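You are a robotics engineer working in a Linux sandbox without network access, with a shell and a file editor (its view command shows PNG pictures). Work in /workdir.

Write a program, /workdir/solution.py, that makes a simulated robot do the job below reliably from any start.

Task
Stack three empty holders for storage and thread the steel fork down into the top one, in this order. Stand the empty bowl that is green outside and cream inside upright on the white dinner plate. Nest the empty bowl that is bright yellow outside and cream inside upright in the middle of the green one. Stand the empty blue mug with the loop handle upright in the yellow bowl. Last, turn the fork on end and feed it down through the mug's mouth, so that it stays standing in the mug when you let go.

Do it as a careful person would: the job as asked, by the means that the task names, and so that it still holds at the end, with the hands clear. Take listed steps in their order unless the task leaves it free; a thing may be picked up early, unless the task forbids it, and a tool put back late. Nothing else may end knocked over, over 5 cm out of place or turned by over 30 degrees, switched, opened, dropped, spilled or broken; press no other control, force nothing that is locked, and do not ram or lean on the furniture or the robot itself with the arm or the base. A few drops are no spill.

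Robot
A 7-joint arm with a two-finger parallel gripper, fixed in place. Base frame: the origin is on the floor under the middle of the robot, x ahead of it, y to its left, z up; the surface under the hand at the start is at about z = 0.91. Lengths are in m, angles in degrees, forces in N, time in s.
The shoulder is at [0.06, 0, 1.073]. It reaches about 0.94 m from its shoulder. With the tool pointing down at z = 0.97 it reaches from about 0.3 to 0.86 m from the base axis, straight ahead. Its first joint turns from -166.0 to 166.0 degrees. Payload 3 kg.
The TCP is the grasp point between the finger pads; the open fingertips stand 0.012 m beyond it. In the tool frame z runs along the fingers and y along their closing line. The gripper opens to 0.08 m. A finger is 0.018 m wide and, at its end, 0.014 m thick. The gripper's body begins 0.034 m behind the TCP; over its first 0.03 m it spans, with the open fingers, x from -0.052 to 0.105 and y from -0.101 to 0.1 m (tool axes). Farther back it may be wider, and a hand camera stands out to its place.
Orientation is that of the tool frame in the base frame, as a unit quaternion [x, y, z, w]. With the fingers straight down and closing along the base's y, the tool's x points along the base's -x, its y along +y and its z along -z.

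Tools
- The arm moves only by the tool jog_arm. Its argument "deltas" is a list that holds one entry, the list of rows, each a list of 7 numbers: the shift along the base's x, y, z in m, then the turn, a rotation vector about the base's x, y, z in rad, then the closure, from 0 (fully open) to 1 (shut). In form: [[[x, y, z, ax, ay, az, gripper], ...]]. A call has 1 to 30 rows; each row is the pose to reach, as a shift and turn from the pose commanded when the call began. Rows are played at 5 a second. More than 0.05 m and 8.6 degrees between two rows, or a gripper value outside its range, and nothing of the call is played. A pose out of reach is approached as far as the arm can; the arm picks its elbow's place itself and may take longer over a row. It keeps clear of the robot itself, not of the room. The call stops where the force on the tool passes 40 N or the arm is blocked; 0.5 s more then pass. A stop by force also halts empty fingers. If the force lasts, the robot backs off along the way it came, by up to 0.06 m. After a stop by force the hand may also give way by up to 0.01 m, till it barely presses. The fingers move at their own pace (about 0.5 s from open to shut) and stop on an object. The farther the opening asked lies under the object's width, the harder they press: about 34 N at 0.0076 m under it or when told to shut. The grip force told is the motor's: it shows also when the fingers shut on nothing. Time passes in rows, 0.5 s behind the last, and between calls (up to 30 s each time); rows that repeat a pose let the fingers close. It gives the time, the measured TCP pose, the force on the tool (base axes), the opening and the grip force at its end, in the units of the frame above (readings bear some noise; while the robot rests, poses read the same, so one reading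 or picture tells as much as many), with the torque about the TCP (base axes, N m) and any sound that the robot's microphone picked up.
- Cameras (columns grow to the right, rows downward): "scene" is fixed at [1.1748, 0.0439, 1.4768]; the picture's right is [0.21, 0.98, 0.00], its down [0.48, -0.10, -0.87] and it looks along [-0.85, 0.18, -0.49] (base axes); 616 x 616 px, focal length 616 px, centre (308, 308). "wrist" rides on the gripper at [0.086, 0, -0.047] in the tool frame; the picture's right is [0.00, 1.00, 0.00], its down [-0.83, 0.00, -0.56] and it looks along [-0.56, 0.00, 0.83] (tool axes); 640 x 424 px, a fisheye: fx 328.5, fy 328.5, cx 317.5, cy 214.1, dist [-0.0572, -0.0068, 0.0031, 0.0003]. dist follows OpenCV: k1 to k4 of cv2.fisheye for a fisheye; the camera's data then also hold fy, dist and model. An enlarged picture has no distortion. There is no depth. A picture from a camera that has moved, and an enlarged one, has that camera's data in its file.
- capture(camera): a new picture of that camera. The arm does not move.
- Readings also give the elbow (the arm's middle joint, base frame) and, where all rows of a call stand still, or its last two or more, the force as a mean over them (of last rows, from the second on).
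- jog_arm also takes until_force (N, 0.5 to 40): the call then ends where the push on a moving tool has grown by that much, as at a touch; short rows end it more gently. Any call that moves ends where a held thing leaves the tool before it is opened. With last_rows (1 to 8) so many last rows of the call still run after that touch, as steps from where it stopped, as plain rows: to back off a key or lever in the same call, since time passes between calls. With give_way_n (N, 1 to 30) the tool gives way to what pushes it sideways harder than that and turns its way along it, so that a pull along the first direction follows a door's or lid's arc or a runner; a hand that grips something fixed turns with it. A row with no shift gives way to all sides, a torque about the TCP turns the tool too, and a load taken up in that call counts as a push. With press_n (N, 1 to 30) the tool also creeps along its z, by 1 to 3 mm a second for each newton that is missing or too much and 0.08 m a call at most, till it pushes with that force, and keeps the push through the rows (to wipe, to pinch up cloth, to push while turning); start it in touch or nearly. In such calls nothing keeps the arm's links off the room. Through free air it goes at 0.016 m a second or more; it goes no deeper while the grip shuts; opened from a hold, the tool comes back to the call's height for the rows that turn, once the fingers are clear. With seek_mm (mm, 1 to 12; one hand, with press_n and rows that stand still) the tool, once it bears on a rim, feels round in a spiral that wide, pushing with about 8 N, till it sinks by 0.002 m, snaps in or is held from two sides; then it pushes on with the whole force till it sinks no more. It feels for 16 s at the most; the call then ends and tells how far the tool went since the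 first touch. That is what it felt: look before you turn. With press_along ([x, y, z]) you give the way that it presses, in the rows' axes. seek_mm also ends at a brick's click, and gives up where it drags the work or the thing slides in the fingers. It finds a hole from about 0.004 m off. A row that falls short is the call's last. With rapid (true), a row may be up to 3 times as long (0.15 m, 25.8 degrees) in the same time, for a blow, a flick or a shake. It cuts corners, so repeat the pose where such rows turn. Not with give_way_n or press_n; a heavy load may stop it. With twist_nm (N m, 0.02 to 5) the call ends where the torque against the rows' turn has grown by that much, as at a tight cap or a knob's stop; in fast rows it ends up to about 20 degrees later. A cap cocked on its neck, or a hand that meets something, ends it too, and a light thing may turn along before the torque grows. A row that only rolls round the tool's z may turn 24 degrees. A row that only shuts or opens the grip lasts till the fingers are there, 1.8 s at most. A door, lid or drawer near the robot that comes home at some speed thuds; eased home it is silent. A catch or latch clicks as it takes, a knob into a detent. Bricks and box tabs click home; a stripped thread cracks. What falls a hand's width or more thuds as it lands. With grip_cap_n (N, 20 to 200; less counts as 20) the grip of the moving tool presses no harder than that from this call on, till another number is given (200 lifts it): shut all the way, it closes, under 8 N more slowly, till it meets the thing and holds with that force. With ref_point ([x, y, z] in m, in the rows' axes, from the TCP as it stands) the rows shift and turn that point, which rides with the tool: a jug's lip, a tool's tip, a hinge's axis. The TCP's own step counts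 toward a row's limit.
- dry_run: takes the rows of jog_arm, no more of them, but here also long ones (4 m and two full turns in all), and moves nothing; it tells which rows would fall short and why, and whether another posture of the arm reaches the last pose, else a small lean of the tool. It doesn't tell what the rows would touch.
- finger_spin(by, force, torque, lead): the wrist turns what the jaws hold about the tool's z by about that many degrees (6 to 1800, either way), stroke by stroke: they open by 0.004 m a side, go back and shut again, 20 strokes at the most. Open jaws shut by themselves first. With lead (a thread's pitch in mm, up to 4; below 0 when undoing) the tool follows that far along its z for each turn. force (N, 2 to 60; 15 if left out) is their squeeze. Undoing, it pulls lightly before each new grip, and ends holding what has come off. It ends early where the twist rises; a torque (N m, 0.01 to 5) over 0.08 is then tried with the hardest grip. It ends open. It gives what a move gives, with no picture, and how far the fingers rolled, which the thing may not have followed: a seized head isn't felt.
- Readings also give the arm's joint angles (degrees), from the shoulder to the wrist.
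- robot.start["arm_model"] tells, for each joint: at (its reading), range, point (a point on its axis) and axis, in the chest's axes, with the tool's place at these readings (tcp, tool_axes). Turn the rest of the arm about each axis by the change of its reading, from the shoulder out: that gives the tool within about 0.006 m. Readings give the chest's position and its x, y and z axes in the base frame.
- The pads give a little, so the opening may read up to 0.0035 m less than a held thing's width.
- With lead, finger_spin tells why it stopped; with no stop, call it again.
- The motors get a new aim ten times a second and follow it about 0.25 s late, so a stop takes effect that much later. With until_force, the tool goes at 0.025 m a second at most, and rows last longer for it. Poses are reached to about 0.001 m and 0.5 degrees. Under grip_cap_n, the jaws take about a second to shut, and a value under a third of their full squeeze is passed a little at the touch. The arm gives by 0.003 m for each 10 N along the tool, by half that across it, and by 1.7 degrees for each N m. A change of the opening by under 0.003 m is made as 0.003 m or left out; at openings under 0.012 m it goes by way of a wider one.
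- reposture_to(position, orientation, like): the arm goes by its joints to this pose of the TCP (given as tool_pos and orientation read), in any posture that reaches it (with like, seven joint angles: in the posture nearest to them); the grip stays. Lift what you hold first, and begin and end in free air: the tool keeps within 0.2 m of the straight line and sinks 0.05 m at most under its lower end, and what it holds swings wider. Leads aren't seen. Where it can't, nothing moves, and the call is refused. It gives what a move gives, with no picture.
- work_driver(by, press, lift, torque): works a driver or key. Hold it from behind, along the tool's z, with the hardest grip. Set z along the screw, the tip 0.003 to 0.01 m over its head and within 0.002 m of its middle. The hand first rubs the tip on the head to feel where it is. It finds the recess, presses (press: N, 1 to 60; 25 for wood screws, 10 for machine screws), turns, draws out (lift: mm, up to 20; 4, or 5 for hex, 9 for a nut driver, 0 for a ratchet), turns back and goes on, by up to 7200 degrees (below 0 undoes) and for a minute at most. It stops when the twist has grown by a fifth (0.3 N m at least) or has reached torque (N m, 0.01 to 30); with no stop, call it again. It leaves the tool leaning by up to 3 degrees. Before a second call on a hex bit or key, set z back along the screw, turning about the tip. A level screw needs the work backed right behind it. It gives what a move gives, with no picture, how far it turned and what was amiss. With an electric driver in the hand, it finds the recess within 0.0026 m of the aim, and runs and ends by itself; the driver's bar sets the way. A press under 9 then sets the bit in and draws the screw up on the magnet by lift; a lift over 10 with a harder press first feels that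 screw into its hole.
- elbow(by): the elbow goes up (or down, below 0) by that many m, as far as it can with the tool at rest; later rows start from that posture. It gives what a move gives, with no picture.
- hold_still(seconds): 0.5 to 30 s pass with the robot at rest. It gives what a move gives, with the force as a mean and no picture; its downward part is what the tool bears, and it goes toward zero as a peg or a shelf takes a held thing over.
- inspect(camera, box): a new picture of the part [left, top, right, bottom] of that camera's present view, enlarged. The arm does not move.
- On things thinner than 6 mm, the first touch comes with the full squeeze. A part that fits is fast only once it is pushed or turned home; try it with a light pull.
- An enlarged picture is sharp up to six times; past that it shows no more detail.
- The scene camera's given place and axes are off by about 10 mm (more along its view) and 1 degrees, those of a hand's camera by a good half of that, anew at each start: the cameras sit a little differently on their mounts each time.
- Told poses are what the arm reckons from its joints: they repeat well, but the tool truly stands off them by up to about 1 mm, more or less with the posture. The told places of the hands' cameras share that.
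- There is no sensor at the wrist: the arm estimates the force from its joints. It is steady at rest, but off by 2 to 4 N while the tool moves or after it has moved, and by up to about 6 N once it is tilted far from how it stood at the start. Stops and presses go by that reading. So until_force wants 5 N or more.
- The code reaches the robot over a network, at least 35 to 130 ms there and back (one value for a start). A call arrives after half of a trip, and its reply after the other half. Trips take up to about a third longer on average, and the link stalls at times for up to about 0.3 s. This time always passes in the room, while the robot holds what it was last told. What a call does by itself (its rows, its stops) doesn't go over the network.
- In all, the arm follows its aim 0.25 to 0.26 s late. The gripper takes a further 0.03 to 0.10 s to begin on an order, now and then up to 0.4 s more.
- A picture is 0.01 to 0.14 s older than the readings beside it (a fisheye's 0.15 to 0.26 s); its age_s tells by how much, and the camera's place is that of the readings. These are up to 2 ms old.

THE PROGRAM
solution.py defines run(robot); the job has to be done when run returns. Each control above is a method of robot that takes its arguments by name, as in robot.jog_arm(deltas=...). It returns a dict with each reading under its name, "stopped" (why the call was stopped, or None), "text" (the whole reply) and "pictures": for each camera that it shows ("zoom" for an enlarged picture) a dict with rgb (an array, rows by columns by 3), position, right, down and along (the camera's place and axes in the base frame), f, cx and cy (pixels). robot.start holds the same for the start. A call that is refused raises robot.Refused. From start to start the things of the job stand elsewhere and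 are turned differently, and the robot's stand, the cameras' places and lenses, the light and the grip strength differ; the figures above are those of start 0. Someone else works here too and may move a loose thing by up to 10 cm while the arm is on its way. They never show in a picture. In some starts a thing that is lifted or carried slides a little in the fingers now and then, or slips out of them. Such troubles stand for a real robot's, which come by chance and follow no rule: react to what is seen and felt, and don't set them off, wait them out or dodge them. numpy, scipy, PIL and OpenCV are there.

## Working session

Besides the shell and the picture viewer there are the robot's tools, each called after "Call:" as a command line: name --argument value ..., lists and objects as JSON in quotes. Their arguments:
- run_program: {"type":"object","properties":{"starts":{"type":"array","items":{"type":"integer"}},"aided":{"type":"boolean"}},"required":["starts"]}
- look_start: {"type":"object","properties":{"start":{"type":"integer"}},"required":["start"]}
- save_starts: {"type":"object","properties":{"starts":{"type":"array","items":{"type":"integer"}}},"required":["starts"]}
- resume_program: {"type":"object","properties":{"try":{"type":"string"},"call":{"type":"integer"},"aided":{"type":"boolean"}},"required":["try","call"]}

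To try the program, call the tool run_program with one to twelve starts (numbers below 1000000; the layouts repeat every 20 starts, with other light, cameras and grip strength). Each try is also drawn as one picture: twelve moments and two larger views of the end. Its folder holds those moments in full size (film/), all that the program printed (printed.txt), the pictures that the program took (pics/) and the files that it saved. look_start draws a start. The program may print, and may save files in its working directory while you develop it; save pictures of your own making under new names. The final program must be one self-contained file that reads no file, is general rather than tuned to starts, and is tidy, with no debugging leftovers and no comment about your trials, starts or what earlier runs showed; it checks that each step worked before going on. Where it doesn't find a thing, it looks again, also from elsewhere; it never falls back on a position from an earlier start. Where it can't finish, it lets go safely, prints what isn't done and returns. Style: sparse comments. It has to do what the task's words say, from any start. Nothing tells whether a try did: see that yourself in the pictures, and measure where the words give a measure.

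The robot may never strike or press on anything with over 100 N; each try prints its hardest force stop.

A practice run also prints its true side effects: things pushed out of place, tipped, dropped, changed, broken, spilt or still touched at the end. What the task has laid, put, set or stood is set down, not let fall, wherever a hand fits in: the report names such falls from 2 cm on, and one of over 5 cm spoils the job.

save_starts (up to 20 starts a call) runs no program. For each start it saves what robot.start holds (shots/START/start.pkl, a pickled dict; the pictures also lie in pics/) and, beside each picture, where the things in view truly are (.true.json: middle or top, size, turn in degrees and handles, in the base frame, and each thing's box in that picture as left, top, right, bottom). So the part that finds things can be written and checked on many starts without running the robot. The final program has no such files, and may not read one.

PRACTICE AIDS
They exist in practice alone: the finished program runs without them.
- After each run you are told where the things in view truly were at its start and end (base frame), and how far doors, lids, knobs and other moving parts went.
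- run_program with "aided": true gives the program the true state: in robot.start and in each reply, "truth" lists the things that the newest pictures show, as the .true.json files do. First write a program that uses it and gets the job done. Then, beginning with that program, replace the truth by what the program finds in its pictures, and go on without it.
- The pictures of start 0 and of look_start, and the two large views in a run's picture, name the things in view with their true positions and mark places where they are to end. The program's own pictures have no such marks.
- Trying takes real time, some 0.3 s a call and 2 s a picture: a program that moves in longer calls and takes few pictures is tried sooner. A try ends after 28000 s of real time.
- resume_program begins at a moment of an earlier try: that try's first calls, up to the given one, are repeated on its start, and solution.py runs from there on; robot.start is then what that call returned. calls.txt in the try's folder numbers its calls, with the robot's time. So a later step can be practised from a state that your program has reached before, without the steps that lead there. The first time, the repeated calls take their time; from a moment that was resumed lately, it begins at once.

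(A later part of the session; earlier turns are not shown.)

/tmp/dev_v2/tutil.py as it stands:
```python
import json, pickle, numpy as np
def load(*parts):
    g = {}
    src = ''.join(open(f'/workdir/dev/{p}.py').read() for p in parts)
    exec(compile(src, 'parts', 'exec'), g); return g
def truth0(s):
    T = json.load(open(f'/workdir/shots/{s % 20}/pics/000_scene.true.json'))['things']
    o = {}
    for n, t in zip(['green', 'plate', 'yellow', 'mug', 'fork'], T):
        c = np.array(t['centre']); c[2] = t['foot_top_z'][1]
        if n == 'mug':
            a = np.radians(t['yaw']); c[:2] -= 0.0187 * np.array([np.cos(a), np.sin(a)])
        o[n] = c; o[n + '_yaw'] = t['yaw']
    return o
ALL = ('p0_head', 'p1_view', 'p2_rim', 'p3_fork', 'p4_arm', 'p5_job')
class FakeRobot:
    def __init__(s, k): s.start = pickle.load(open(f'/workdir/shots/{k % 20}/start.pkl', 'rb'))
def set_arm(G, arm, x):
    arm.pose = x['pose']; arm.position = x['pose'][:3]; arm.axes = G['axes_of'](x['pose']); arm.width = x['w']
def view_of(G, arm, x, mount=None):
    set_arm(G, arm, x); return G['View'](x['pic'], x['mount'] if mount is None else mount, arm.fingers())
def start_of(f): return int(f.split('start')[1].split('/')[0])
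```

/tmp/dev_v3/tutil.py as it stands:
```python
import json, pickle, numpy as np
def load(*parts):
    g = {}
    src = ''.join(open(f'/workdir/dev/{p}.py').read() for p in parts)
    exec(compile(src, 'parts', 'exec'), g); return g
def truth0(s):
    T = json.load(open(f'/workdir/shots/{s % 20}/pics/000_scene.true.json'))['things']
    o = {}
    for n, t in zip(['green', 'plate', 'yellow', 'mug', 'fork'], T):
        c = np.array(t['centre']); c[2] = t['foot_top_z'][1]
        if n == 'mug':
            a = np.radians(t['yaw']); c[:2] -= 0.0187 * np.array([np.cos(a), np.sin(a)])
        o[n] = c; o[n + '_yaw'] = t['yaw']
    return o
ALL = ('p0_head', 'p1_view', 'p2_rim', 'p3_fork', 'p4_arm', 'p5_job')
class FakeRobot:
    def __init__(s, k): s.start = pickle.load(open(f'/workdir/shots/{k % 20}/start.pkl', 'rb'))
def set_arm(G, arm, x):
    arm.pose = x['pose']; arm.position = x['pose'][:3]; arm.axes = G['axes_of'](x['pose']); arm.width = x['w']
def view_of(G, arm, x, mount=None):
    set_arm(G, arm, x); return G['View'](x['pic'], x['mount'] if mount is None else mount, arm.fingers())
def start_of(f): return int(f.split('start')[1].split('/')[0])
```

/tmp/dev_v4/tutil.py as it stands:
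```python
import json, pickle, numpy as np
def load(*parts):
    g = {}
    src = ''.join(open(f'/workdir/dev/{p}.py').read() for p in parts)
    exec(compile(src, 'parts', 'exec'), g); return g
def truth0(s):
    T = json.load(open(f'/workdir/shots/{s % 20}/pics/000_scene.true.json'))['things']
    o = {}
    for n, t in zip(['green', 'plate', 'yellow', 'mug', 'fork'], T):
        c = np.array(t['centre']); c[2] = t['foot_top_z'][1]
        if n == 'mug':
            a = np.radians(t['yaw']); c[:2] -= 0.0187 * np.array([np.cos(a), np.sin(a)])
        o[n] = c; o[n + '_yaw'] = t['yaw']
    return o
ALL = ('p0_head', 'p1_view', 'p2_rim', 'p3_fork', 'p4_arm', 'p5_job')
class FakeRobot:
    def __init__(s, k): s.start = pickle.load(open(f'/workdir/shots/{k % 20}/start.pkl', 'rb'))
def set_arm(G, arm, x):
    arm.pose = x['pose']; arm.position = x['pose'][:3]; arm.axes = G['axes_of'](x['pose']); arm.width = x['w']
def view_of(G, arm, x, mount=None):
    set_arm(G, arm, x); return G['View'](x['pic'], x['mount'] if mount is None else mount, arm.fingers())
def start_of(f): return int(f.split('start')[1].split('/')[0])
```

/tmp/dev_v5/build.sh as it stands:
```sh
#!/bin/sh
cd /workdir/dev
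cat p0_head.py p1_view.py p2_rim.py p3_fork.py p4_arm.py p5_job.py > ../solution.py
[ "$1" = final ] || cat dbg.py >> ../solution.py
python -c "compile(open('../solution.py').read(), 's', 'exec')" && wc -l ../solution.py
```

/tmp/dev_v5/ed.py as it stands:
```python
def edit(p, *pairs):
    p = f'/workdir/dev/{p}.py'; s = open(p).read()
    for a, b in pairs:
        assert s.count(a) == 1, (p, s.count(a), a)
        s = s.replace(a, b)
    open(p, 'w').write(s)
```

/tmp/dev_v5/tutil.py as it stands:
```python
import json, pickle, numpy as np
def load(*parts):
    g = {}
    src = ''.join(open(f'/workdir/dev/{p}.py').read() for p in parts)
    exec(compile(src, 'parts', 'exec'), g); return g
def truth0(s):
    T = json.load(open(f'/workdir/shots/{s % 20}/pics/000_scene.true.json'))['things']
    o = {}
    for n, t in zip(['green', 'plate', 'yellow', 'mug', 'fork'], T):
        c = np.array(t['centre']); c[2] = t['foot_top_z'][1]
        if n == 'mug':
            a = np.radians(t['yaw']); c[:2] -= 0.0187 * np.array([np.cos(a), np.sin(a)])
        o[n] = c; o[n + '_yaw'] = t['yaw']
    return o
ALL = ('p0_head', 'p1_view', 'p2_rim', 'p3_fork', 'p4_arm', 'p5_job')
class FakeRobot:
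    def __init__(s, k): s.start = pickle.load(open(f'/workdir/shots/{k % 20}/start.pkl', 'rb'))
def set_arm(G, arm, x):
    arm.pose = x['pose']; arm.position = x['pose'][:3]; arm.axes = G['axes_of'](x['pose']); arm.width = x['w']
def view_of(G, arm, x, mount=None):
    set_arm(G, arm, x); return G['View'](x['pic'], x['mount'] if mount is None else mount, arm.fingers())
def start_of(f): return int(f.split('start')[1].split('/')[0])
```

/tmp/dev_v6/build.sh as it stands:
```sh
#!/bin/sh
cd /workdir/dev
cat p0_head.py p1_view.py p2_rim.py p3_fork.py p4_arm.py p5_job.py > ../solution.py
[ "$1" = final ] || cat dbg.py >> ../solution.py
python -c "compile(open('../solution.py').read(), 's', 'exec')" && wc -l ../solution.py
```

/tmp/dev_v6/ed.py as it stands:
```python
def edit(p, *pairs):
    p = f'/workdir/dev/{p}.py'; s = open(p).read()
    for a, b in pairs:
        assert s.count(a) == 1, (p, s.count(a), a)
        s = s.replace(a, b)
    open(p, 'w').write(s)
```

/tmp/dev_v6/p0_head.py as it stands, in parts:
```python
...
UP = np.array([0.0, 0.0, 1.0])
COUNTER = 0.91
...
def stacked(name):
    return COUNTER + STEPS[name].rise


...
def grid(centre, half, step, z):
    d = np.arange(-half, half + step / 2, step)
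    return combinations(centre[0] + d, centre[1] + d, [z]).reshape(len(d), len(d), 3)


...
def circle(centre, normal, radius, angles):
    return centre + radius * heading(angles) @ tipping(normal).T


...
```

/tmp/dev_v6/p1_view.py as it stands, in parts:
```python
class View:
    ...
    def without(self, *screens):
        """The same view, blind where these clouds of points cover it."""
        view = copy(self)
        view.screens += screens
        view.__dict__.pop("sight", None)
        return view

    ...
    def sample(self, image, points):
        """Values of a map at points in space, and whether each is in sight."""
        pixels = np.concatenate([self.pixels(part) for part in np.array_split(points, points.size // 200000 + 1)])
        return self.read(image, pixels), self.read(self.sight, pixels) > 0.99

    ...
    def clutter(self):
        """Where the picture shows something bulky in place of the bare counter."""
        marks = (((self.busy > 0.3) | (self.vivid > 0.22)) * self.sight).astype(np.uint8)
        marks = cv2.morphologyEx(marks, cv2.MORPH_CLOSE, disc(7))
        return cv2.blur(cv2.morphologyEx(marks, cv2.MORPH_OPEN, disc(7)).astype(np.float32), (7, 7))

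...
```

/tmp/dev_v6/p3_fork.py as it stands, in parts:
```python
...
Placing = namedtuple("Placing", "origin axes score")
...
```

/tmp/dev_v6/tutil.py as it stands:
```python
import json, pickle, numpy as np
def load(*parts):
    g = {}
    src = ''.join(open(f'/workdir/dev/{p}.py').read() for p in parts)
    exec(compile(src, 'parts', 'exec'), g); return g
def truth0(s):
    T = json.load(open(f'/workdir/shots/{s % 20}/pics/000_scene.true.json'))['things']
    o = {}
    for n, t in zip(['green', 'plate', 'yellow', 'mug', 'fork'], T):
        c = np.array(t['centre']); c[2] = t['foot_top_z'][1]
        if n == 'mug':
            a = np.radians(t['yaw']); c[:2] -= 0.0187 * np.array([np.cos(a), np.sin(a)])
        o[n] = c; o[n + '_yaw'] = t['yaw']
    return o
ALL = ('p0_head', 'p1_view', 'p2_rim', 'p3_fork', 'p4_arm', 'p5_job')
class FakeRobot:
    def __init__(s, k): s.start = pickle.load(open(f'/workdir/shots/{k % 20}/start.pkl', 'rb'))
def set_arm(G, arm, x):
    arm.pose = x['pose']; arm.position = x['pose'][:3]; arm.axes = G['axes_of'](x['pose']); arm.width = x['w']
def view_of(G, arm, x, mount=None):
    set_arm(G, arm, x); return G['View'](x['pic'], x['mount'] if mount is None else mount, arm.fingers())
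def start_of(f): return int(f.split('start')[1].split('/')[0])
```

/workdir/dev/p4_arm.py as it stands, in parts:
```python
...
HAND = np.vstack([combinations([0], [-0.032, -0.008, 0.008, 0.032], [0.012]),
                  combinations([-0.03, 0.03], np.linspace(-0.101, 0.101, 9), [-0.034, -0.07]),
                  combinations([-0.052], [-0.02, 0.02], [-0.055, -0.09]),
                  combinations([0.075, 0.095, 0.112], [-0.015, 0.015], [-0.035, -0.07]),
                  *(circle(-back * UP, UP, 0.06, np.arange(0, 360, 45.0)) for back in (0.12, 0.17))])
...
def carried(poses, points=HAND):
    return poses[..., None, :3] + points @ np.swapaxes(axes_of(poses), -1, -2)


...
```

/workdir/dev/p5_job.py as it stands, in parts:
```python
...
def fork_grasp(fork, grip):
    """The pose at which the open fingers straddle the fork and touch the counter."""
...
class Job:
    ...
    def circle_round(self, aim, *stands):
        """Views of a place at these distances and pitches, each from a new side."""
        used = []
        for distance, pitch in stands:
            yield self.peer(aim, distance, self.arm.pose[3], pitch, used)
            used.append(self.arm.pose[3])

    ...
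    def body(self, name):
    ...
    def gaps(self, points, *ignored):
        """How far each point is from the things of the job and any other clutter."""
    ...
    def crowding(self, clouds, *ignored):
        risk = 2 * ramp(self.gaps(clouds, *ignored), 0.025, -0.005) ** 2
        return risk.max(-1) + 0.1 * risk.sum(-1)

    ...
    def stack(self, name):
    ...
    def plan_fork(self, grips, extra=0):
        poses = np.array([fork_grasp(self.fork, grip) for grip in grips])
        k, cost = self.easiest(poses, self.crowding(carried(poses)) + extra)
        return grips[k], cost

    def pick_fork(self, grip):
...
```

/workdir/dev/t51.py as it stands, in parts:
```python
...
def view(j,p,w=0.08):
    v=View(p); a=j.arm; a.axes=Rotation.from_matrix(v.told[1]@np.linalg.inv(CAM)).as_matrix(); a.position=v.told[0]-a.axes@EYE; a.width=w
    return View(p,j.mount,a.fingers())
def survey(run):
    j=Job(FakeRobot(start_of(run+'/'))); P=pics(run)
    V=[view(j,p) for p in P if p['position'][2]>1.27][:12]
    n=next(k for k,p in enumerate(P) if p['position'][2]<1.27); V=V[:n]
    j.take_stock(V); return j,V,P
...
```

View /workdir/runs/050_start355/film.png

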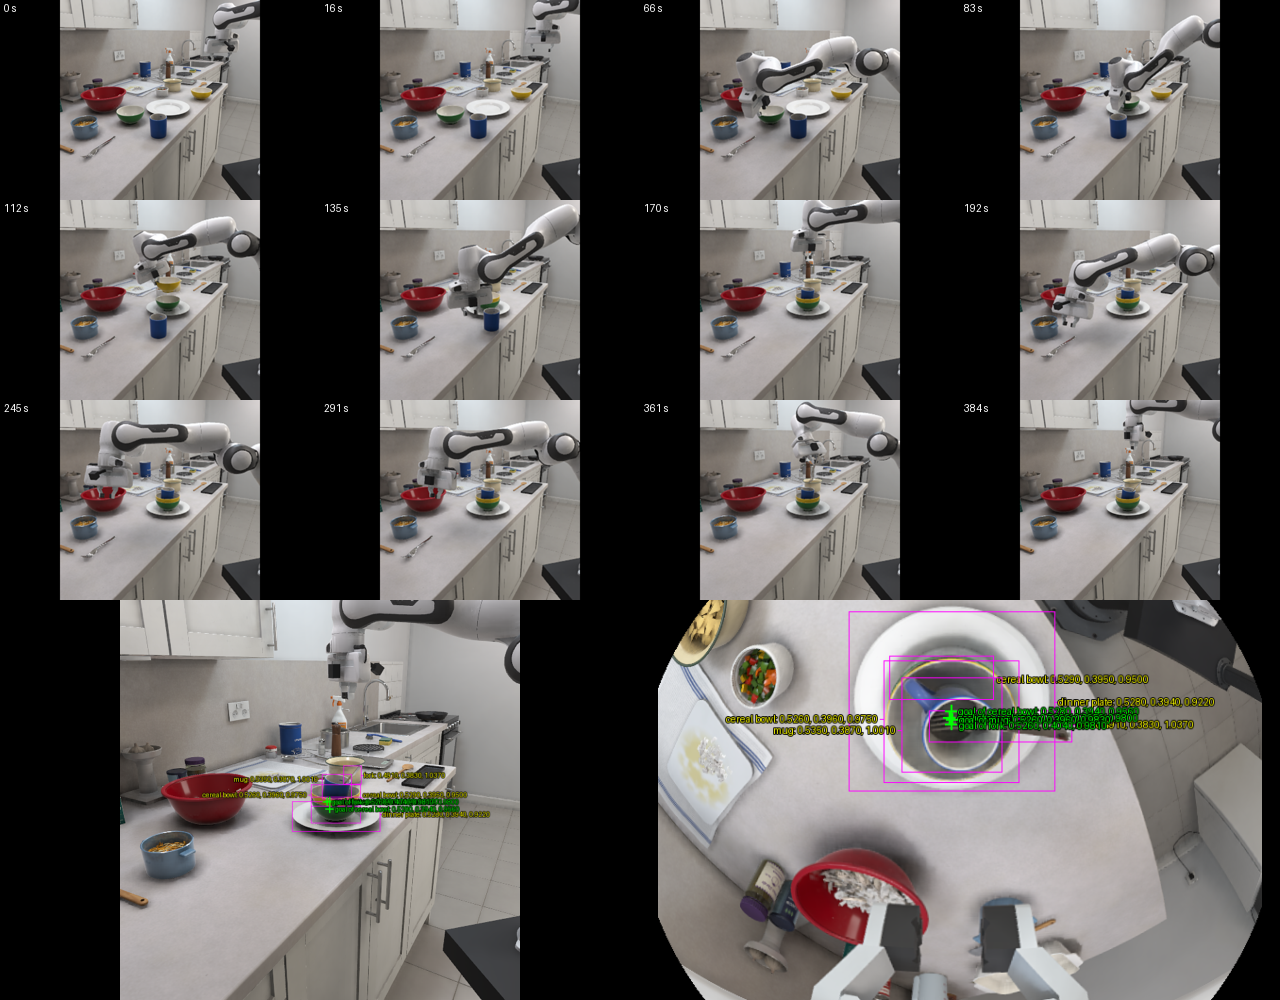

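```bash
cd /workdir/dev && cat > t53.py <<'E'
import sys; sys.path.insert(0,'/workdir/dev')
from t51 import *
ims=[]
for run in sys.argv[1:]:
    j,V,P=survey(run)
    for n in ('green','yellow','mug'): j.rims[n]=j.rims[n]._replace(centre=np.r_[j.rims['plate'].centre[:2],stacked(n)])
    f=Placing(np.array([0.21,0.783,COUNTER]),Rotation.from_rotvec(141*UP,degrees=True).as_matrix(),1)
    Q=grid([0.27,0.83],0.22,0.001,COUNTER+0.0)[::-1,::-1]
    acc=0;w=1e-9
    for v in V:
        k=v.sample(v.light,Q)[1]/((Q-v.position)**2).sum(-1)**6
        acc=acc+np.stack([v.sample(v.rgb[...,c].astype(np.float32),Q)[0] for c in range(3)],-1)*k[...,None]; w=w+k
    top=(acc/w[...,None]).astype(np.uint8)
    H=sum((j.clutter(Q+h*UP)<0.001).astype(int) for h in np.arange(0.01,0.15,0.01))
    im=cv2.applyColorMap((H*18).clip(0,255).astype(np.uint8),cv2.COLORMAP_TURBO)[...,::-1]
    im=np.ascontiguousarray(np.where(H[...,None]>0,0.6*im+0.4*top,top).astype(np.uint8))
    for g,col in (((1,28,0,0.065),(255,0,0)),((1,28,0,-0.065),(0,0,255))):
        p=fork_grasp(f,np.array(g)); pts=carried(p); gaps=j.gaps(pts)
        for q,d in zip(pts,gaps):
            px=(int((0.83+0.22-q[1])*1000),int((0.27+0.22-q[0])*1000)); cv2.circle(im,px,4 if d<0.01 else 2,col,-1)
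        print(run,g,len(V),[(np.round(HAND[k],3).tolist(),round(pts[k,2]-COUNTER,3),round(gaps[k],3)) for k in np.argsort(gaps)[:3]])
    ims.append(im)
cv2.imwrite('/tmp/b.png',np.vstack([np.hstack(ims[:3]),np.hstack(ims[3:])])[...,::-1])
E
python t53.py 050_start335 050_start355 050_start375 050_start395 050_start415 050_start435
```

```text
050_start335 (1, 28, 0, 0.065) 6 [([0.03, 0.101, -0.07], np.float64(0.091), np.float64(-0.003)), ([-0.03, 0.101, -0.07], np.float64(0.063), np.float64(0.001)), ([-0.03, 0.076, -0.07], np.float64(0.063), np.float64(0.002))]
050_start335 (1, 28, 0, -0.065) 6 [([0.03, 0.101, -0.034], np.float64(0.059), np.float64(-0.003)), ([0.03, 0.076, -0.034], np.float64(0.059), np.float64(-0.003)), ([0.03, 0.101, -0.07], np.float64(0.091), np.float64(0.011))]
050_start355 (1, 28, 0, 0.065) 6 [([-0.03, 0.101, -0.07], np.float64(0.063), np.float64(-0.005)), ([0.03, 0.101, -0.034], np.float64(0.059), np.float64(0.0)), ([0.03, 0.101, -0.07], np.float64(0.091), np.float64(0.003))]
050_start355 (1, 28, 0, -0.065) 6 [([0.03, 0.101, -0.034], np.float64(0.059), np.float64(-0.002)), ([0.03, 0.076, -0.034], np.float64(0.059), np.float64(0.005)), ([0.03, 0.051, -0.07], np.float64(0.091), np.float64(0.009))]
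050_start375 (1, 28, 0, 0.065) 6 [([-0.03, 0.101, -0.07], np.float64(0.063), np.float64(0.002)), ([-0.03, 0.076, -0.07], np.float64(0.063), np.float64(0.004)), ([0.03, 0.076, -0.034], np.float64(0.059), np.float64(0.01))]
050_start375 (1, 28, 0, -0.065) 6 [([0.03, 0.076, -0.034], np.float64(0.059), np.float64(-0.005)), ([0.03, 0.076, -0.07], np.float64(0.091), np.float64(-0.005)), ([0.03, 0.101, -0.034], np.float64(0.059), np.float64(-0.005))]
050_start395 (1, 28, 0, 0.065) 6 [([-0.03, 0.101, -0.07], np.float64(0.063), np.float64(0.002)), ([-0.03, 0.101, -0.034], np.float64(0.031), np.float64(0.005)), ([-0.03, 0.076, -0.07], np.float64(0.063), np.float64(0.012))]
050_start395 (1, 28, 0, -0.065) 6 [([0.03, 0.101, -0.034], np.float64(0.059), np.float64(-0.005)), ([0.03, 0.076, -0.034], np.float64(0.059), np.float64(-0.003)), ([0.03, 0.101, -0.07], np.float64(0.091), np.float64(-0.002))]
050_start415 (1, 28, 0, 0.065) 6 [([-0.03, 0.101, -0.07], np.float64(0.063), np.float64(0.0)), ([-0.03, 0.076, -0.07], np.float64(0.063), np.float64(0.004)), ([-0.03, 0.101, -0.034], np.float64(0.031), np.float64(0.008))]
050_start415 (1, 28, 0, -0.065) 6 [([-0.03, 0.101, -0.034], np.float64(0.031), np.float64(-0.005)), ([0.03, 0.076, -0.034], np.float64(0.059), np.float64(-0.005)), ([0.03, 0.101, -0.034], np.float64(0.059), np.float64(-0.004))]
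050_start435 (1, 28, 0, 0.065) 6 [([-0.03, 0.101, -0.07], np.float64(0.063), np.float64(-0.004)), ([-0.03, 0.101, -0.034], np.float64(0.031), np.float64(-0.001)), ([-0.03, 0.076, -0.07], np.float64(0.063), np.float64(0.002))]
050_start435 (1, 28, 0, -0.065) 6 [([-0.03, 0.101, -0.034], np.float64(0.031), np.float64(-0.005)), ([0.03, 0.101, -0.034], np.float64(0.059), np.float64(-0.005)), ([0.03, 0.101, -0.07], np.float64(0.091), np.float64(-0.005))]
```

View /tmp/b.png

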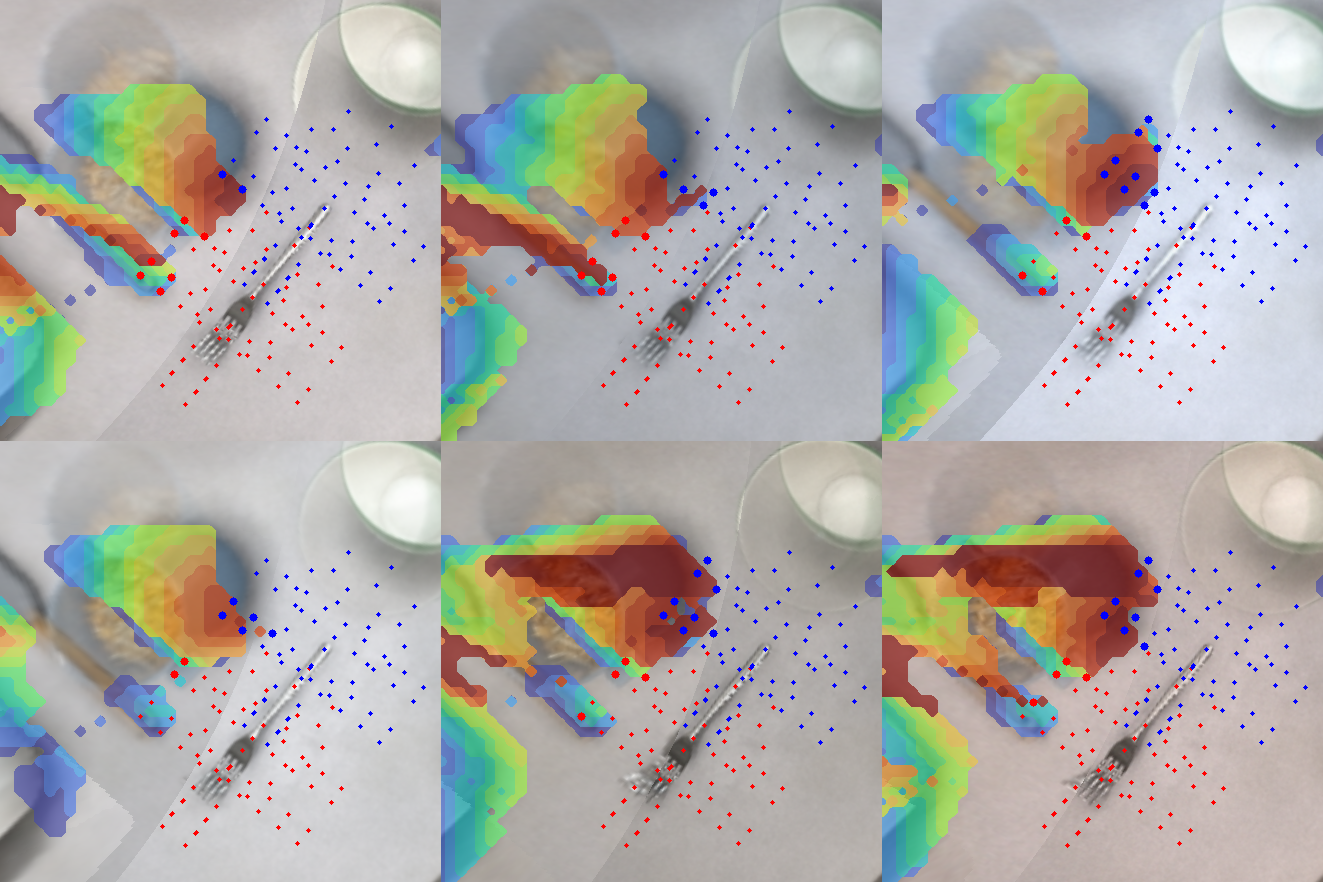

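```bash
cd /workdir/dev && cat > /tmp/e.py <<'E'
import sys; sys.path.insert(0,'/workdir/dev')
from ed import edit
edit('p1_view',
('''def map_clutter(views, known, front):
    """A function that tells how far points are from the bulky things on the counter, but for the known ones."""''',
'''def map_clutter(views, front):
    """A function that tells how far points are from the bulky things on the counter."""'''),
('view.sample(view.without(*known).clutter, points)','view.sample(view.clutter, points)'))
edit('p5_job',
('self.mount, self.front, self.clutter = np.zeros(6), None, None','self.mount, self.front, self.clutter, self.charted = np.zeros(6), None, None, []'),
('''        known = [self.body(name) for name in (*self.rims, *["fork"] * (self.fork is not None))]
        self.clutter = map_clutter(views, known, self.front)
''','''        self.chart(views)

    def chart(self, views):
        """Add these views to the map of what else stands on the counter."""
        known = [self.body(name) for name in (*self.rims, *["fork"] * (self.fork is not None))]
        self.charted += [view.without(*known) for view in views]
        self.clutter = map_clutter(self.charted, self.front)
'''),
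('''        else:
            self.pick_fork(self.plan_fork(FETCHING''','''        else:
            if cost > 0.9:
                self.chart(self.circle_round(self.fork.origin, *[(0.33, 0)] * 3))
            self.pick_fork(self.plan_fork(FETCHING'''))
E
python /tmp/e.py; sed -i 's/^            if cost > 0.9:\n//' p5_job.py; grep -n "def thread" -A18 p5_job.py; grep -n "def clutter" -B2 -A8 p1_view.py
```

```text
496:    def thread(self):
497-        if self.fork_stands():
498-            return self.done.append("fork")
499-        self.seek_fork()
500-        grip, cost = self.plan_fork(STANDING_GRIPS)
501-        if cost < 0.9 + 0.5 * self.fetches:
502-            self.pick_fork(grip)
503-            self.stand_fork()
504-        else:
505-            if cost > 0.9:
506-                self.chart(self.circle_round(self.fork.origin, *[(0.33, 0)] * 3))
507-            self.pick_fork(self.plan_fork(FETCHING_GRIPS, np.abs(FETCHING_GRIPS) @ [0, 0, 0.07, 8])[0])
508-            self.put_back()
509-            self.fetches += 1
510-
511-    def step_back(self):
512-        if self.done:
513-            self.done.pop()
514-        else:
107-
108-    @cached_property
109:    def clutter(self):
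110-        """Where the picture shows something bulky in place of the bare counter."""
111-        marks = (((self.busy > 0.3) | (self.vivid > 0.22)) * self.sight).astype(np.uint8)
112-        marks = cv2.morphologyEx(marks, cv2.MORPH_CLOSE, disc(7))
113-        return cv2.blur(cv2.morphologyEx(marks, cv2.MORPH_OPEN, disc(7)).astype(np.float32), (7, 7))
114-
115-    @cached_property
116-    def vivid(self):
117-        smooth = cv2.GaussianBlur(self.balanced, (0, 0), 1.0)
```

```bash
cd /workdir/dev && cat > /tmp/e.py <<'E'
import sys; sys.path.insert(0,'/workdir/dev')
from ed import edit
edit('p5_job',
('''            if cost > 0.9:
                self.chart(self.circle_round(self.fork.origin, *[(0.33, 0)] * 3))
''','''            self.chart(self.circle_round(self.fork.origin, *[(0.33, 0)] * 3))
'''))
E
python /tmp/e.py; cat >> dbg.py <<'E'
_pf = Job.plan_fork
def _plan(j, grips, extra=0):
    if len(grips) > 5:
        Q = grid(j.fork.origin, 0.22, 0.002, COUNTER)[::-1, ::-1]
        H = sum((j.clutter(Q + h * UP) < 0.001).astype(int) for h in np.arange(0.01, 0.15, 0.01))
        v = j.charted[-1]; top = np.stack([v.sample(v.rgb[..., c].astype(np.float32), Q)[0] for c in range(3)], -1)[..., ::-1]
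        im = cv2.applyColorMap((H * 18).clip(0, 255).astype(np.uint8), cv2.COLORMAP_TURBO)
        cv2.imwrite(f'map{j.robot.n:03d}.png', np.hstack([np.where(H[..., None] > 0, 0.6 * im + 0.4 * top, top)] + [cv2.resize(u.rgb[..., ::-1], (334, 221)) for u in j.charted[-3:]]).astype(np.uint8))
        poses = np.array([fork_grasp(j.fork, grip) for grip in grips]); c = j.crowding(carried(poses))
        print('      crowd', np.round(c[:30].reshape(6, 5), 1).tolist(), np.round(c[30:], 1))
    return _pf(j, grips, extra)
Job.plan_fork = _plan
E
sh build.sh
```

```text
1521 ../solution.py
```

Call:
run_program --starts '[335,355,395,415,435,455]' --aided true

```text
start 335: the program ran to its end; ended at 272 s after 124 calls; force stops 0; side effects: none; picture: runs/051_start335/film.png
truly, at the start (base frame, m): cereal bowl middle [0.424, 0.632, 0.944], turned -64.0 degrees; dinner plate middle [0.528, 0.394, 0.922], turned -45.0 degrees; cereal bowl middle [0.669, 0.104, 0.944], turned 133.0 degrees; mug middle [0.262, 0.512, 0.957], turned -35.0 degrees; fork middle [0.21, 0.783, 0.921], turned 141.0 degrees
truly, at the end (base frame, m): cereal bowl middle [0.529, 0.395, 0.95], turned -68.0 degrees; dinner plate middle [0.528, 0.394, 0.922], turned -45.0 degrees; cereal bowl middle [0.529, 0.396, 0.975], turned 131.0 degrees; mug middle [0.539, 0.388, 1.002], turned -35.0 degrees; fork middle [0.55, 0.395, 1.042], turned 173.0 degrees

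cpu 35

start 355: the program ran to its end; ended at 587 s after 262 calls; force stops 0; side effects: none; picture: runs/051_start355/film.png
truly, at the start (base frame, m): cereal bowl middle [0.424, 0.632, 0.944], turned -64.0 degrees; dinner plate middle [0.528, 0.394, 0.922], turned -45.0 degrees; cereal bowl middle [0.669, 0.103, 0.944], turned 133.0 degrees; mug middle [0.262, 0.512, 0.957], turned -35.0 degrees; fork middle [0.21, 0.783, 0.921], turned 141.0 degrees
truly, at the end (base frame, m): cereal bowl middle [0.526, 0.395, 0.95], turned -68.0 degrees; dinner plate middle [0.528, 0.394, 0.922], turned -45.0 degrees; cereal bowl middle [0.526, 0.395, 0.975], turned 132.0 degrees; mug middle [0.537, 0.389, 1.001], turned -29.0 degrees; fork middle [0.232, 0.644, 0.919], turned 27.0 degrees; cheese bowl middle [0.346, 0.856, 0.946], turned -45.0 degrees
truly, parts that move: top worktop unit drawer slides from 0 (shut) to 475 (open) mm: 0 at the start, 0 to 0 on the way, 0 at the end
Trying again: the fork is no longer where it was; Trying again: the fork is no longer where it was; Trying again: the fork is no longer where it was; Trying again: the fork is no longer where it was; Trying again: the fork is no longer where it was; Not done: fork (the fork can't be found on the counter)
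cpu 77

start 395: the program ran to its end; ended at 264 s after 122 calls; force stops 0; side effects: none; picture: runs/051_start395/film.png
truly, at the start (base frame, m): cereal bowl middle [0.424, 0.632, 0.944], turned -64.0 degrees; dinner plate middle [0.528, 0.394, 0.922], turned -45.0 degrees; cereal bowl middle [0.669, 0.103, 0.944], turned 133.0 degrees; mug middle [0.262, 0.512, 0.957], turned -35.0 degrees; fork middle [0.21, 0.783, 0.921], turned 141.0 degrees
truly, at the end (base frame, m): cereal bowl middle [0.531, 0.395, 0.95], turned -83.0 degrees; dinner plate middle [0.528, 0.394, 0.922], turned -45.0 degrees; cereal bowl middle [0.533, 0.394, 0.975], turned 132.0 degrees; mug middle [0.543, 0.387, 1.001], turned -33.0 degrees; fork middle [0.554, 0.401, 1.041], turned -171.0 degrees; ramekin middle [0.817, 0.357, 0.939], turned -45.0 degrees
truly, parts that move: top worktop unit drawer slides from 0 (shut) to 475 (open) mm: 0 at the start, 0 to 0 on the way, 0 at the end; second worktop unit drawer slides from 0 (shut) to 475 (open) mm: 0 at the start, 0 to 0 on the way, 0 at the end; left pan cupboard door turns from 0 (shut) to 108 (open) degrees: 0 at the start, 0 to 0 on the way, 0 at the end

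cpu 35

start 415: the program ran to its end; ended at 272 s after 123 calls; force stops 0; side effects: none; picture: runs/051_start415/film.png
truly, at the start (base frame, m): cereal bowl middle [0.424, 0.632, 0.944], turned -64.0 degrees; dinner plate middle [0.528, 0.394, 0.922], turned -45.0 degrees; cereal bowl middle [0.669, 0.104, 0.944], turned 133.0 degrees; mug middle [0.262, 0.512, 0.957], turned -35.0 degrees; fork middle [0.21, 0.783, 0.921], turned 141.0 degrees
truly, at the end (base frame, m): cereal bowl middle [0.527, 0.396, 0.95], turned -66.0 degrees; dinner plate middle [0.528, 0.394, 0.922], turned -45.0 degrees; cereal bowl middle [0.53, 0.395, 0.975], turned 132.0 degrees; mug middle [0.539, 0.387, 1.002], turned -36.0 degrees; fork middle [0.551, 0.394, 1.042], turned 175.0 degrees
truly, parts that move: top worktop unit drawer slides from 0 (shut) to 475 (open) mm: 0 at the start, 0 to 0 on the way, 0 at the end; second worktop unit drawer slides from 0 (shut) to 475 (open) mm: 0 at the start, 0 to 0 on the way, 0 at the end; left pan cupboard door turns from 0 (shut) to 108 (open) degrees: 0 at the start, 0 to 0 on the way, 0 at the end

cpu 35

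start 435: the program ran to its end; ended at 269 s after 122 calls; force stops 0; side effects: none; picture: runs/051_start435/film.png
truly, at the start (base frame, m): cereal bowl middle [0.424, 0.632, 0.944], turned -64.0 degrees; dinner plate middle [0.528, 0.394, 0.922], turned -45.0 degrees; cereal bowl middle [0.669, 0.103, 0.944], turned 133.0 degrees; mug middle [0.262, 0.512, 0.957], turned -35.0 degrees; fork middle [0.21, 0.783, 0.921], turned 141.0 degrees
truly, at the end (base frame, m): cereal bowl middle [0.528, 0.395, 0.95], turned -82.0 degrees; dinner plate middle [0.528, 0.394, 0.922], turned -45.0 degrees; cereal bowl middle [0.528, 0.395, 0.975], turned 132.0 degrees; mug middle [0.537, 0.387, 1.002], turned -38.0 degrees; fork middle [0.548, 0.391, 1.042], turned 160.0 degrees
truly, parts that move: top worktop unit drawer slides from 0 (shut) to 475 (open) mm: 0 at the start, 0 to 0 on the way, 0 at the end; second worktop unit drawer slides from 0 (shut) to 475 (open) mm: 0 at the start, 0 to 0 on the way, 0 at the end; left pan cupboard door turns from 0 (shut) to 108 (open) degrees: 0 at the start, 0 to 0 on the way, 0 at the end

cpu 36

start 455: the program ran to its end; ended at 262 s after 121 calls; force stops 0; side effects: none; picture: runs/051_start455/film.png
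truly, at the start (base frame, m): cereal bowl middle [0.424, 0.632, 0.944], turned -64.0 degrees; dinner plate middle [0.528, 0.394, 0.922], turned -45.0 degrees; cereal bowl middle [0.669, 0.103, 0.944], turned 133.0 degrees; mug middle [0.262, 0.512, 0.957], turned -35.0 degrees; fork middle [0.21, 0.783, 0.921], turned 141.0 degrees
truly, at the end (base frame, m): cereal bowl middle [0.53, 0.397, 0.95], turned -83.0 degrees; dinner plate middle [0.528, 0.394, 0.922], turned -45.0 degrees; cereal bowl middle [0.528, 0.398, 0.975], turned 130.0 degrees; mug middle [0.539, 0.392, 1.001], turned -33.0 degrees; fork middle [0.551, 0.395, 1.042], turned 156.0 degrees
truly, parts that move: top worktop unit drawer slides from 0 (shut) to 475 (open) mm: 0 at the start, 0 to 0 on the way, 0 at the end; second worktop unit drawer slides from 0 (shut) to 475 (open) mm: 0 at the start, 0 to 0 on the way, 0 at the end; left pan cupboard door turns from 0 (shut) to 108 (open) degrees: 0 at the start, 0 to 0 on the way, 0 at the end

cpu 34
```

```bash
cd /workdir && for s in 335 395 415 435 455; do echo == $s; grep -E "plan_fork|pick_fork|crowd|cost|! call|\? call|~ " runs/051_start$s/trace.txt | head -7 | cut -c1-290; done; echo; sed -n '/seek_fork/,$p' runs/051_start355/trace.txt | cut -c1-250; python - <<'E'
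import cv2,glob,numpy as np
ims=[cv2.imread(sorted(glob.glob(f'/workdir/runs/051_start{s}/map*.png'))[0]) for s in (335,355,395,415,435)]
cv2.imwrite('/tmp/b.png',np.vstack(ims))
E
```

```text
== 335
      cost 3.81 extra 3.47
 76  169.3 plan_fork ([1.0, 35.0, 0.0, -0.05], 3.81) w 0.0204 yaw 103 
      crowd [[3.4, 3.4, 3.2, 2.8, 0.0], [3.3, 3.5, 3.4, 2.9, 0.2], [3.1, 3.4, 3.5, 3.2, 0.6], [3.4, 3.4, 3.2, 2.8, 0.0], [3.5, 3.3, 2.9, 2.5, 0.1], [3.4, 3.2, 2.8, 1.5, 0.2]] [2.6 3.1 2.8 3.4 3.1 2.6 2.9 2.4]
      cost 1.83 extra 1.13
 82  181.1 plan_fork ([1.0, 28.0, 0.0, 0.065], 1.83) w 0.0204 yaw -79 
 89  198.7 pick_fork  w 0.0232 yaw -117  fork sc 0.49 hold [-65.  -0. -16.] ang 28.2 e [-3.  5. -0.] yaw 0 tilt 0/0 |
      ~ fork moved [ 0.016 -0.128  0.   ] tilt 0
== 395
      cost 3.87 extra 3.59
 74  163.5 plan_fork ([1.0, 35.0, 0.0, -0.05], 3.87) w 0.02 yaw 88 
      crowd [[3.5, 3.2, 3.1, 2.4, 0.0], [3.4, 3.4, 3.2, 2.9, 0.1], [3.2, 3.5, 3.4, 3.1, 0.6], [3.5, 3.2, 3.1, 2.4, 0.0], [3.3, 3.3, 2.9, 1.0, 0.0], [3.4, 3.2, 2.6, 0.8, 0.0]] [2.4 3.  2.8 3.4 3.  2.4 2.2 0.7]
      cost 1.48 extra 1.14
 80  175.4 plan_fork ([1.0, 28.0, 0.0, 0.065], 1.48) w 0.02 yaw -94 
 87  192.4 pick_fork  w 0.0226 yaw -117  fork sc 0.47 hold [-65.  -0. -16.] ang 28.0 e [ 3.  3. -0.] yaw 1 tilt 0/0 |
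      ~ fork moved [ 0.024 -0.131  0.   ] tilt 0
== 415
      cost 4.12 extra 3.81
 75  167.8 plan_fork ([1.0, 30.0, 0.0, -0.045], 4.12) w 0.0196 yaw 103 
      crowd [[3.7, 3.4, 3.3, 2.8, 0.1], [3.5, 3.7, 3.4, 3.0, 0.2], [3.3, 3.6, 3.6, 3.2, 0.8], [3.7, 3.4, 3.3, 2.8, 0.1], [3.6, 3.3, 2.9, 2.4, 0.3], [3.4, 3.2, 2.8, 1.4, 0.3]] [2.6 3.1 2.8 3.5 3.1 2.6 2.8 1.6]
      cost 1.90 extra 1.33
 81  179.6 plan_fork ([1.0, 28.0, 0.0, 0.065], 1.9) w 0.0196 yaw -79 
 88  197.3 pick_fork  w 0.0232 yaw -119  fork sc 0.48 hold [-65.  -0. -17.] ang 28.4 e [-4.  3. -0.] yaw -1 tilt 0/0 |
      ~ fork moved [ 0.014 -0.131  0.   ] tilt 0
== 435
      cost 3.90 extra 3.55
 74  163.3 plan_fork ([1.0, 35.0, 0.0, -0.05], 3.9) w 0.0198 yaw 102 
      crowd [[3.6, 3.6, 3.4, 2.9, 0.1], [3.5, 3.6, 3.6, 3.1, 0.3], [3.3, 3.5, 3.6, 3.3, 1.0], [3.6, 3.6, 3.4, 2.9, 0.1], [3.6, 3.4, 3.1, 2.5, 0.4], [3.5, 3.3, 2.8, 2.2, 0.8]] [2.7 3.3 2.9 3.6 3.3 2.7 3.  2.4]
      cost 1.98 extra 1.54
 80  175.8 plan_fork ([1.0, 28.0, 0.0, 0.065], 1.98) w 0.0198 yaw -95 
 87  193.0 pick_fork  w 0.0232 yaw -117  fork sc 0.49 hold [-65.   0. -17.] ang 28.2 e [-3.  4. -0.] yaw 1 tilt 0/0 |
      ~ fork moved [ 0.016 -0.128  0.   ] tilt 0
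== 455
      cost 3.75 extra 3.40
 73  158.3 plan_fork ([1.0, 35.0, 0.0, -0.05], 3.75) w 0.0198 yaw 117 
      crowd [[3.5, 3.5, 3.0, 2.7, 0.0], [3.4, 3.6, 3.4, 2.9, 0.1], [3.2, 3.5, 3.5, 3.2, 0.3], [3.5, 3.5, 3.0, 2.7, 0.0], [3.5, 3.1, 2.9, 2.5, 0.2], [3.4, 3.0, 2.7, 1.4, 0.2]] [2.6 3.1 2.8 3.5 3.1 2.6 2.8 1.7]
      cost 1.22 extra 0.81
 79  170.6 plan_fork ([1.0, 28.0, 0.0, 0.065], 1.22) w 0.0198 yaw -79 
 86  188.2 pick_fork  w 0.0231 yaw -121  fork sc 0.45 hold [-65.   0. -17.] ang 28.0 e [-7.  4. -0.] yaw -2 tilt 0/0 |
      ~ fork moved [ 0.011 -0.128  0.   ] tilt 0

 76  170.3 seek_fork  w 0.0199 yaw -16  fork sc 0.65 e [-1.  2. -0.] yaw 0 tilt 0/0 |
      cost 3.79 extra 3.65
 76  170.3 plan_fork ([1.0, 35.0, 0.0, -0.05], 3.79) w 0.0199 yaw -16 
      crowd [[3.5, 3.5, 3.2, 2.8, 0.2], [3.2, 3.5, 3.6, 3.0, 0.6], [3.1, 3.4, 3.5, 3.4, 2.2], [3.5, 3.5, 3.2, 2.8, 0.2], [3.5, 3.4, 3.0, 2.7, 0.3], [3.5, 3.2, 2.8, 2.5, 0.6]] [2.5 3.2 2.8 3.4 3.2 2.5 2.8 1.9]
      cost 2.93 extra 2.67
 83  184.5 plan_fork ([-1.0, 15.0, 11.0, -0.005], 2.93) w 0.0199 yaw 180 
 90  204.4 pick_fork  w 0.0019 yaw 66  fork sc 0.49 hold [-11.   0.  21.] ang -165.2 e [-2.  7.  1.] yaw -0 tilt 0/0 |
      route [7 8 8 9 9 6 4 4 4 4 4 4]
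 96  219.5 put_back  w 0.0197 yaw -51 
 96  219.5 fork_stands False w 0.0197 yaw -51  mug sup 1.00 tilt 4/1 e [1. 1. 6.] h 5 | yellow sup 0.68 tilt 0/0 e [-0.  1.  0.] |
      ~ fork moved [ 0.022 -0.139 -0.002] tilt 99
104  239.0 seek_fork  w 0.0197 yaw 133  fork sc 0.38 e [-15.   1.   2.] yaw -4 tilt 0/99 |
104  239.0 plan_fork ([1.0, 30.0, 0.0, -0.045], 0.02) w 0.0197 yaw 133 
107  246.9 pick_fork raised Trouble('the fork is no longer where it was')
Trying again: the fork is no longer where it was
109  249.9 put_back  w 0.0317 yaw 127 
109  249.9 fork_stands False w 0.0317 yaw 127  mug sup 1.00 tilt 4/1 e [1. 1. 6.] h 5 | yellow sup 0.68 tilt 0/0 e [-0.  1.  0.] |
123  278.9 seek_fork  w 0.0317 yaw -58  fork sc 0.37 e [  66. -262.    2.] yaw -64 tilt 0/99 |
123  278.9 plan_fork ([1.0, 30.0, 0.0, -0.045], 0.17) w 0.0317 yaw -58 
127  292.3 pick_fork raised Trouble('the fork is no longer where it was')
Trying again: the fork is no longer where it was
129  295.2 put_back  w 0.0317 yaw 83 
129  295.2 fork_stands False w 0.0317 yaw 83  mug sup 1.00 tilt 4/1 e [1. 1. 6.] h 5 | yellow sup 0.68 tilt 0/0 e [-0.  1.  0.] |
164  369.8 seek_fork  w 0.0317 yaw 88  fork sc 0.44 e [ 102. -297.    2.] yaw -64 tilt 0/99 |
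164  369.8 plan_fork ([1.0, 30.0, 0.0, -0.045], 0.0) w 0.0317 yaw 88 
167  378.1 pick_fork raised Trouble('the fork is no longer where it was')
Trying again: the fork is no longer where it was
169  381.0 put_back  w 0.0317 yaw 89 
169  381.0 fork_stands False w 0.0317 yaw 89  mug sup 1.00 tilt 4/1 e [1. 1. 6.] h 5 | yellow sup 0.68 tilt 0/0 e [-0.  1.  0.] |
178  404.6 seek_fork  w 0.0317 yaw -63  fork sc 0.36 e [-15.   2.   2.] yaw -2 tilt 0/99 |
178  404.6 plan_fork ([1.0, 30.0, 0.0, -0.045], 0.2) w 0.0317 yaw -63 
182  419.0 pick_fork raised Trouble('the fork is no longer where it was')
Trying again: the fork is no longer where it was
184  421.9 put_back  w 0.0317 yaw 129 
184  421.9 fork_stands False w 0.0317 yaw 129  mug sup 1.00 tilt 4/1 e [1. 1. 6.] h 5 | yellow sup 0.68 tilt 0/0 e [-0.  1.  0.] |
199  452.1 seek_fork  w 0.0317 yaw -58  fork sc 0.38 e [  71. -268.    2.] yaw -64 tilt 0/99 |
199  452.1 plan_fork ([1.0, 30.0, 0.0, -0.045], 0.17) w 0.0317 yaw -58 
203  465.4 pick_fork raised Trouble('the fork is no longer where it was')
Trying again: the fork is no longer where it was
205  468.3 put_back  w 0.0317 yaw 84 
205  468.3 fork_stands False w 0.0317 yaw 84  mug sup 1.00 tilt 4/1 e [1. 1. 6.] h 5 | yellow sup 0.68 tilt 0/0 e [-0.  1.  0.] |
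260  583.9 seek_fork raised Lost("the fork can't be found on the counter")
262  586.5 put_back  w 0.0317 yaw 17 
Not done: fork (the fork can't be found on the counter)
```

View /tmp/b.png

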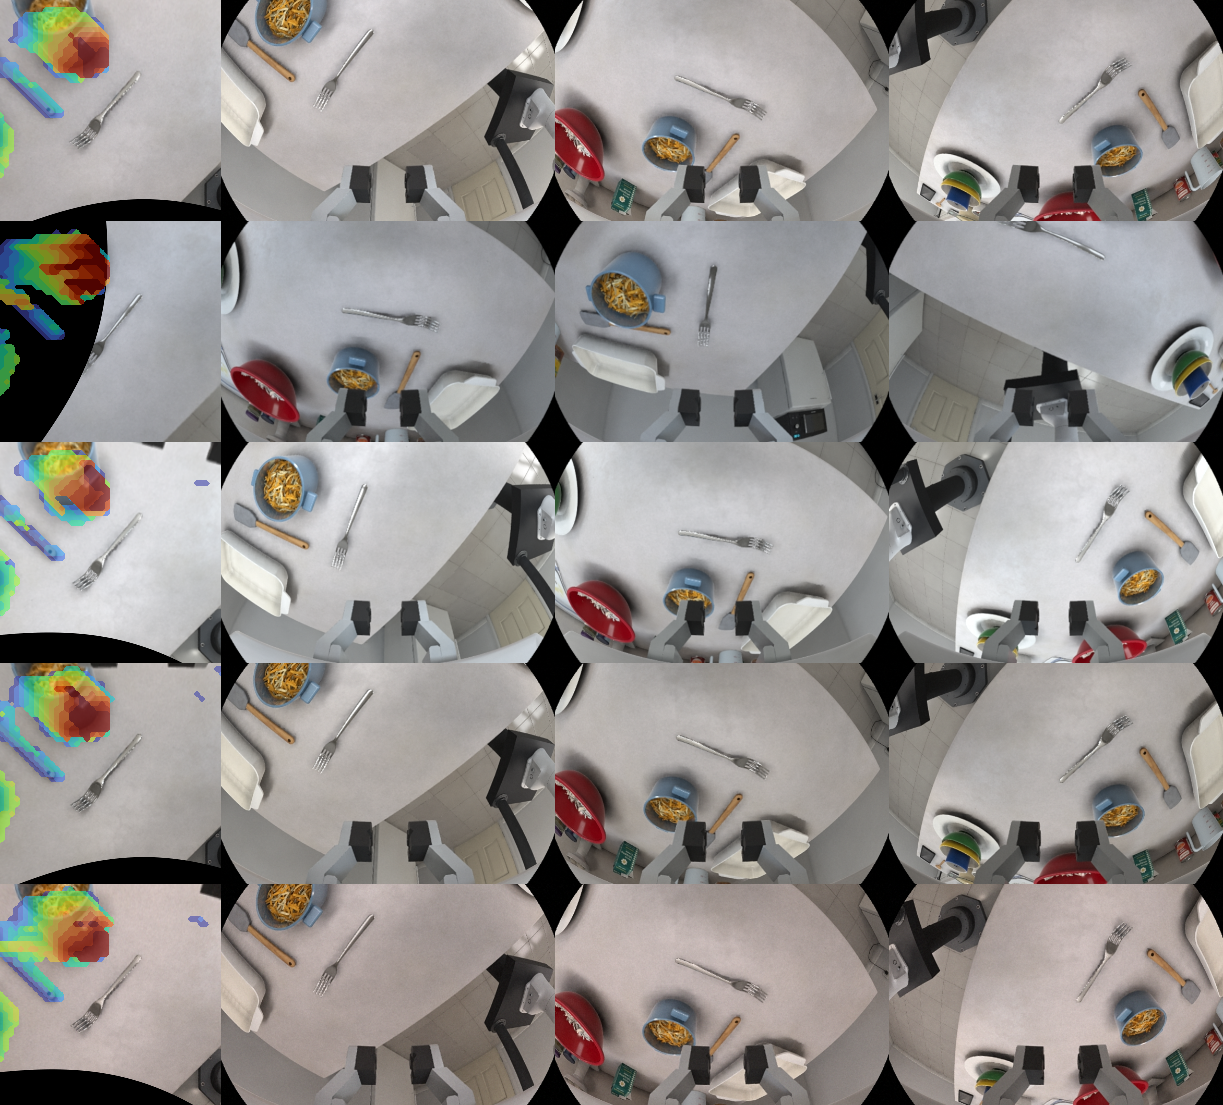

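```bash
cd /workdir && echo rolled; grep -E "plan_fork \(\[-?1.0, [0-9.]+, -?11" runs/*/trace.txt | sed -E 's/runs\/([0-9]+)_start([0-9]+).*\((\[.*\]).*/\1 \2 \3/' | awk '{print $0, "layout", $2%20}'; echo tilts; grep -E "seek_fork" runs/*/trace.txt | grep -E "tilt [0-9]+/([1-9][0-9]+)" | sed -E 's/runs\/([0-9]+)_start([0-9]+).*(sc [0-9.]+).*tilt [0-9]+\/([0-9]+).*/\1 \2 \3 \4/' | awk '!s[$1 $2 $5]++'; echo grips; grep -hE "plan_fork" runs/04[0-4]*/trace.txt runs/03[0-9]*/trace.txt | sed -E 's/.*\((\[.*\]).*/\1/' | sort | uniq -c
```

```text
rolled
021 10 [1.0, 0.0, 11.0, -0.005] layout 10
021 7 [1.0, 0.0, 11.0, -0.005] layout 7
022 2 [1.0, 15.0, 11.0, -0.005] layout 2
022 9 [1.0, 15.0, 11.0, -0.005] layout 9
024 15 [-1.0, 0.0, 11.0, -0.005] layout 15
024 22 [1.0, 15.0, 11.0, -0.005] layout 2
025 35 [-1.0, 15.0, 11.0, -0.005] layout 15
025 42 [-1.0, 15.0, 11.0, -0.005] layout 2
025 42 [1.0, 15.0, -11.0, -0.005] layout 2
025 42 [1.0, 0.0, -11.0, -0.005] layout 2
025 42 [1.0, 15.0, -11.0, -0.005] layout 2
032 55 [-1.0, 0.0, 11.0, -0.005] layout 15
032 62 [1.0, 15.0, 11.0, -0.005] layout 2
032 62 [1.0, 15.0, 11.0, -0.005] layout 2
033 69 [1.0, 15.0, 11.0, -0.005] layout 9
034 75 [-1.0, 15.0, 11.0, -0.005] layout 15
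036 69 [1.0, 15.0, 11.0, -0.005] layout 9
036 82 [1.0, 15.0, 11.0, -0.005] layout 2
037 89 [1.0, 15.0, 11.0, -0.005] layout 9
037 95 [-1.0, 0.0, 11.0, -0.005] layout 15
044 122 [1.0, 15.0, 11.0, -0.005] layout 2
047 335 [-1.0, 0.0, 11.0, -0.005] layout 15
047 335 [-1.0, 0.0, 11.0, -0.005] layout 15
047 335 [1.0, 15.0, -11.0, -0.005] layout 15
050 355 [-1.0, 0.0, 11.0, -0.005] layout 15
051 355 [-1.0, 15.0, 11.0, -0.005] layout 15
tilts
021 10 sc 0.64 60
032 55 sc 0.61 175
051 355 sc 0.38 99
grips
      5 [-1.0, 0.0, 0.0, 0.0]
      2 [-1.0, 0.0, 11.0, -0.005]
      4 [-1.0, 15.0, 0.0, 0.0]
      1 [-1.0, 15.0, 11.0, -0.005]
      4 [-1.0, 28.0, 0.0, 0.0]
      2 [1.0, 0.0, 0.0, -0.025]
      5 [1.0, 0.0, 0.0, 0.0]
      4 [1.0, 15.0, 0.0, 0.0]
      7 [1.0, 15.0, 11.0, -0.005]
     60 [1.0, 25.0, 0.0, -0.064]
     58 [1.0, 30.0, 0.0, -0.045]
      9 [1.0, 30.0, 0.0, -0.058]
      4 [1.0, 35.0, 0.0, -0.05]
```

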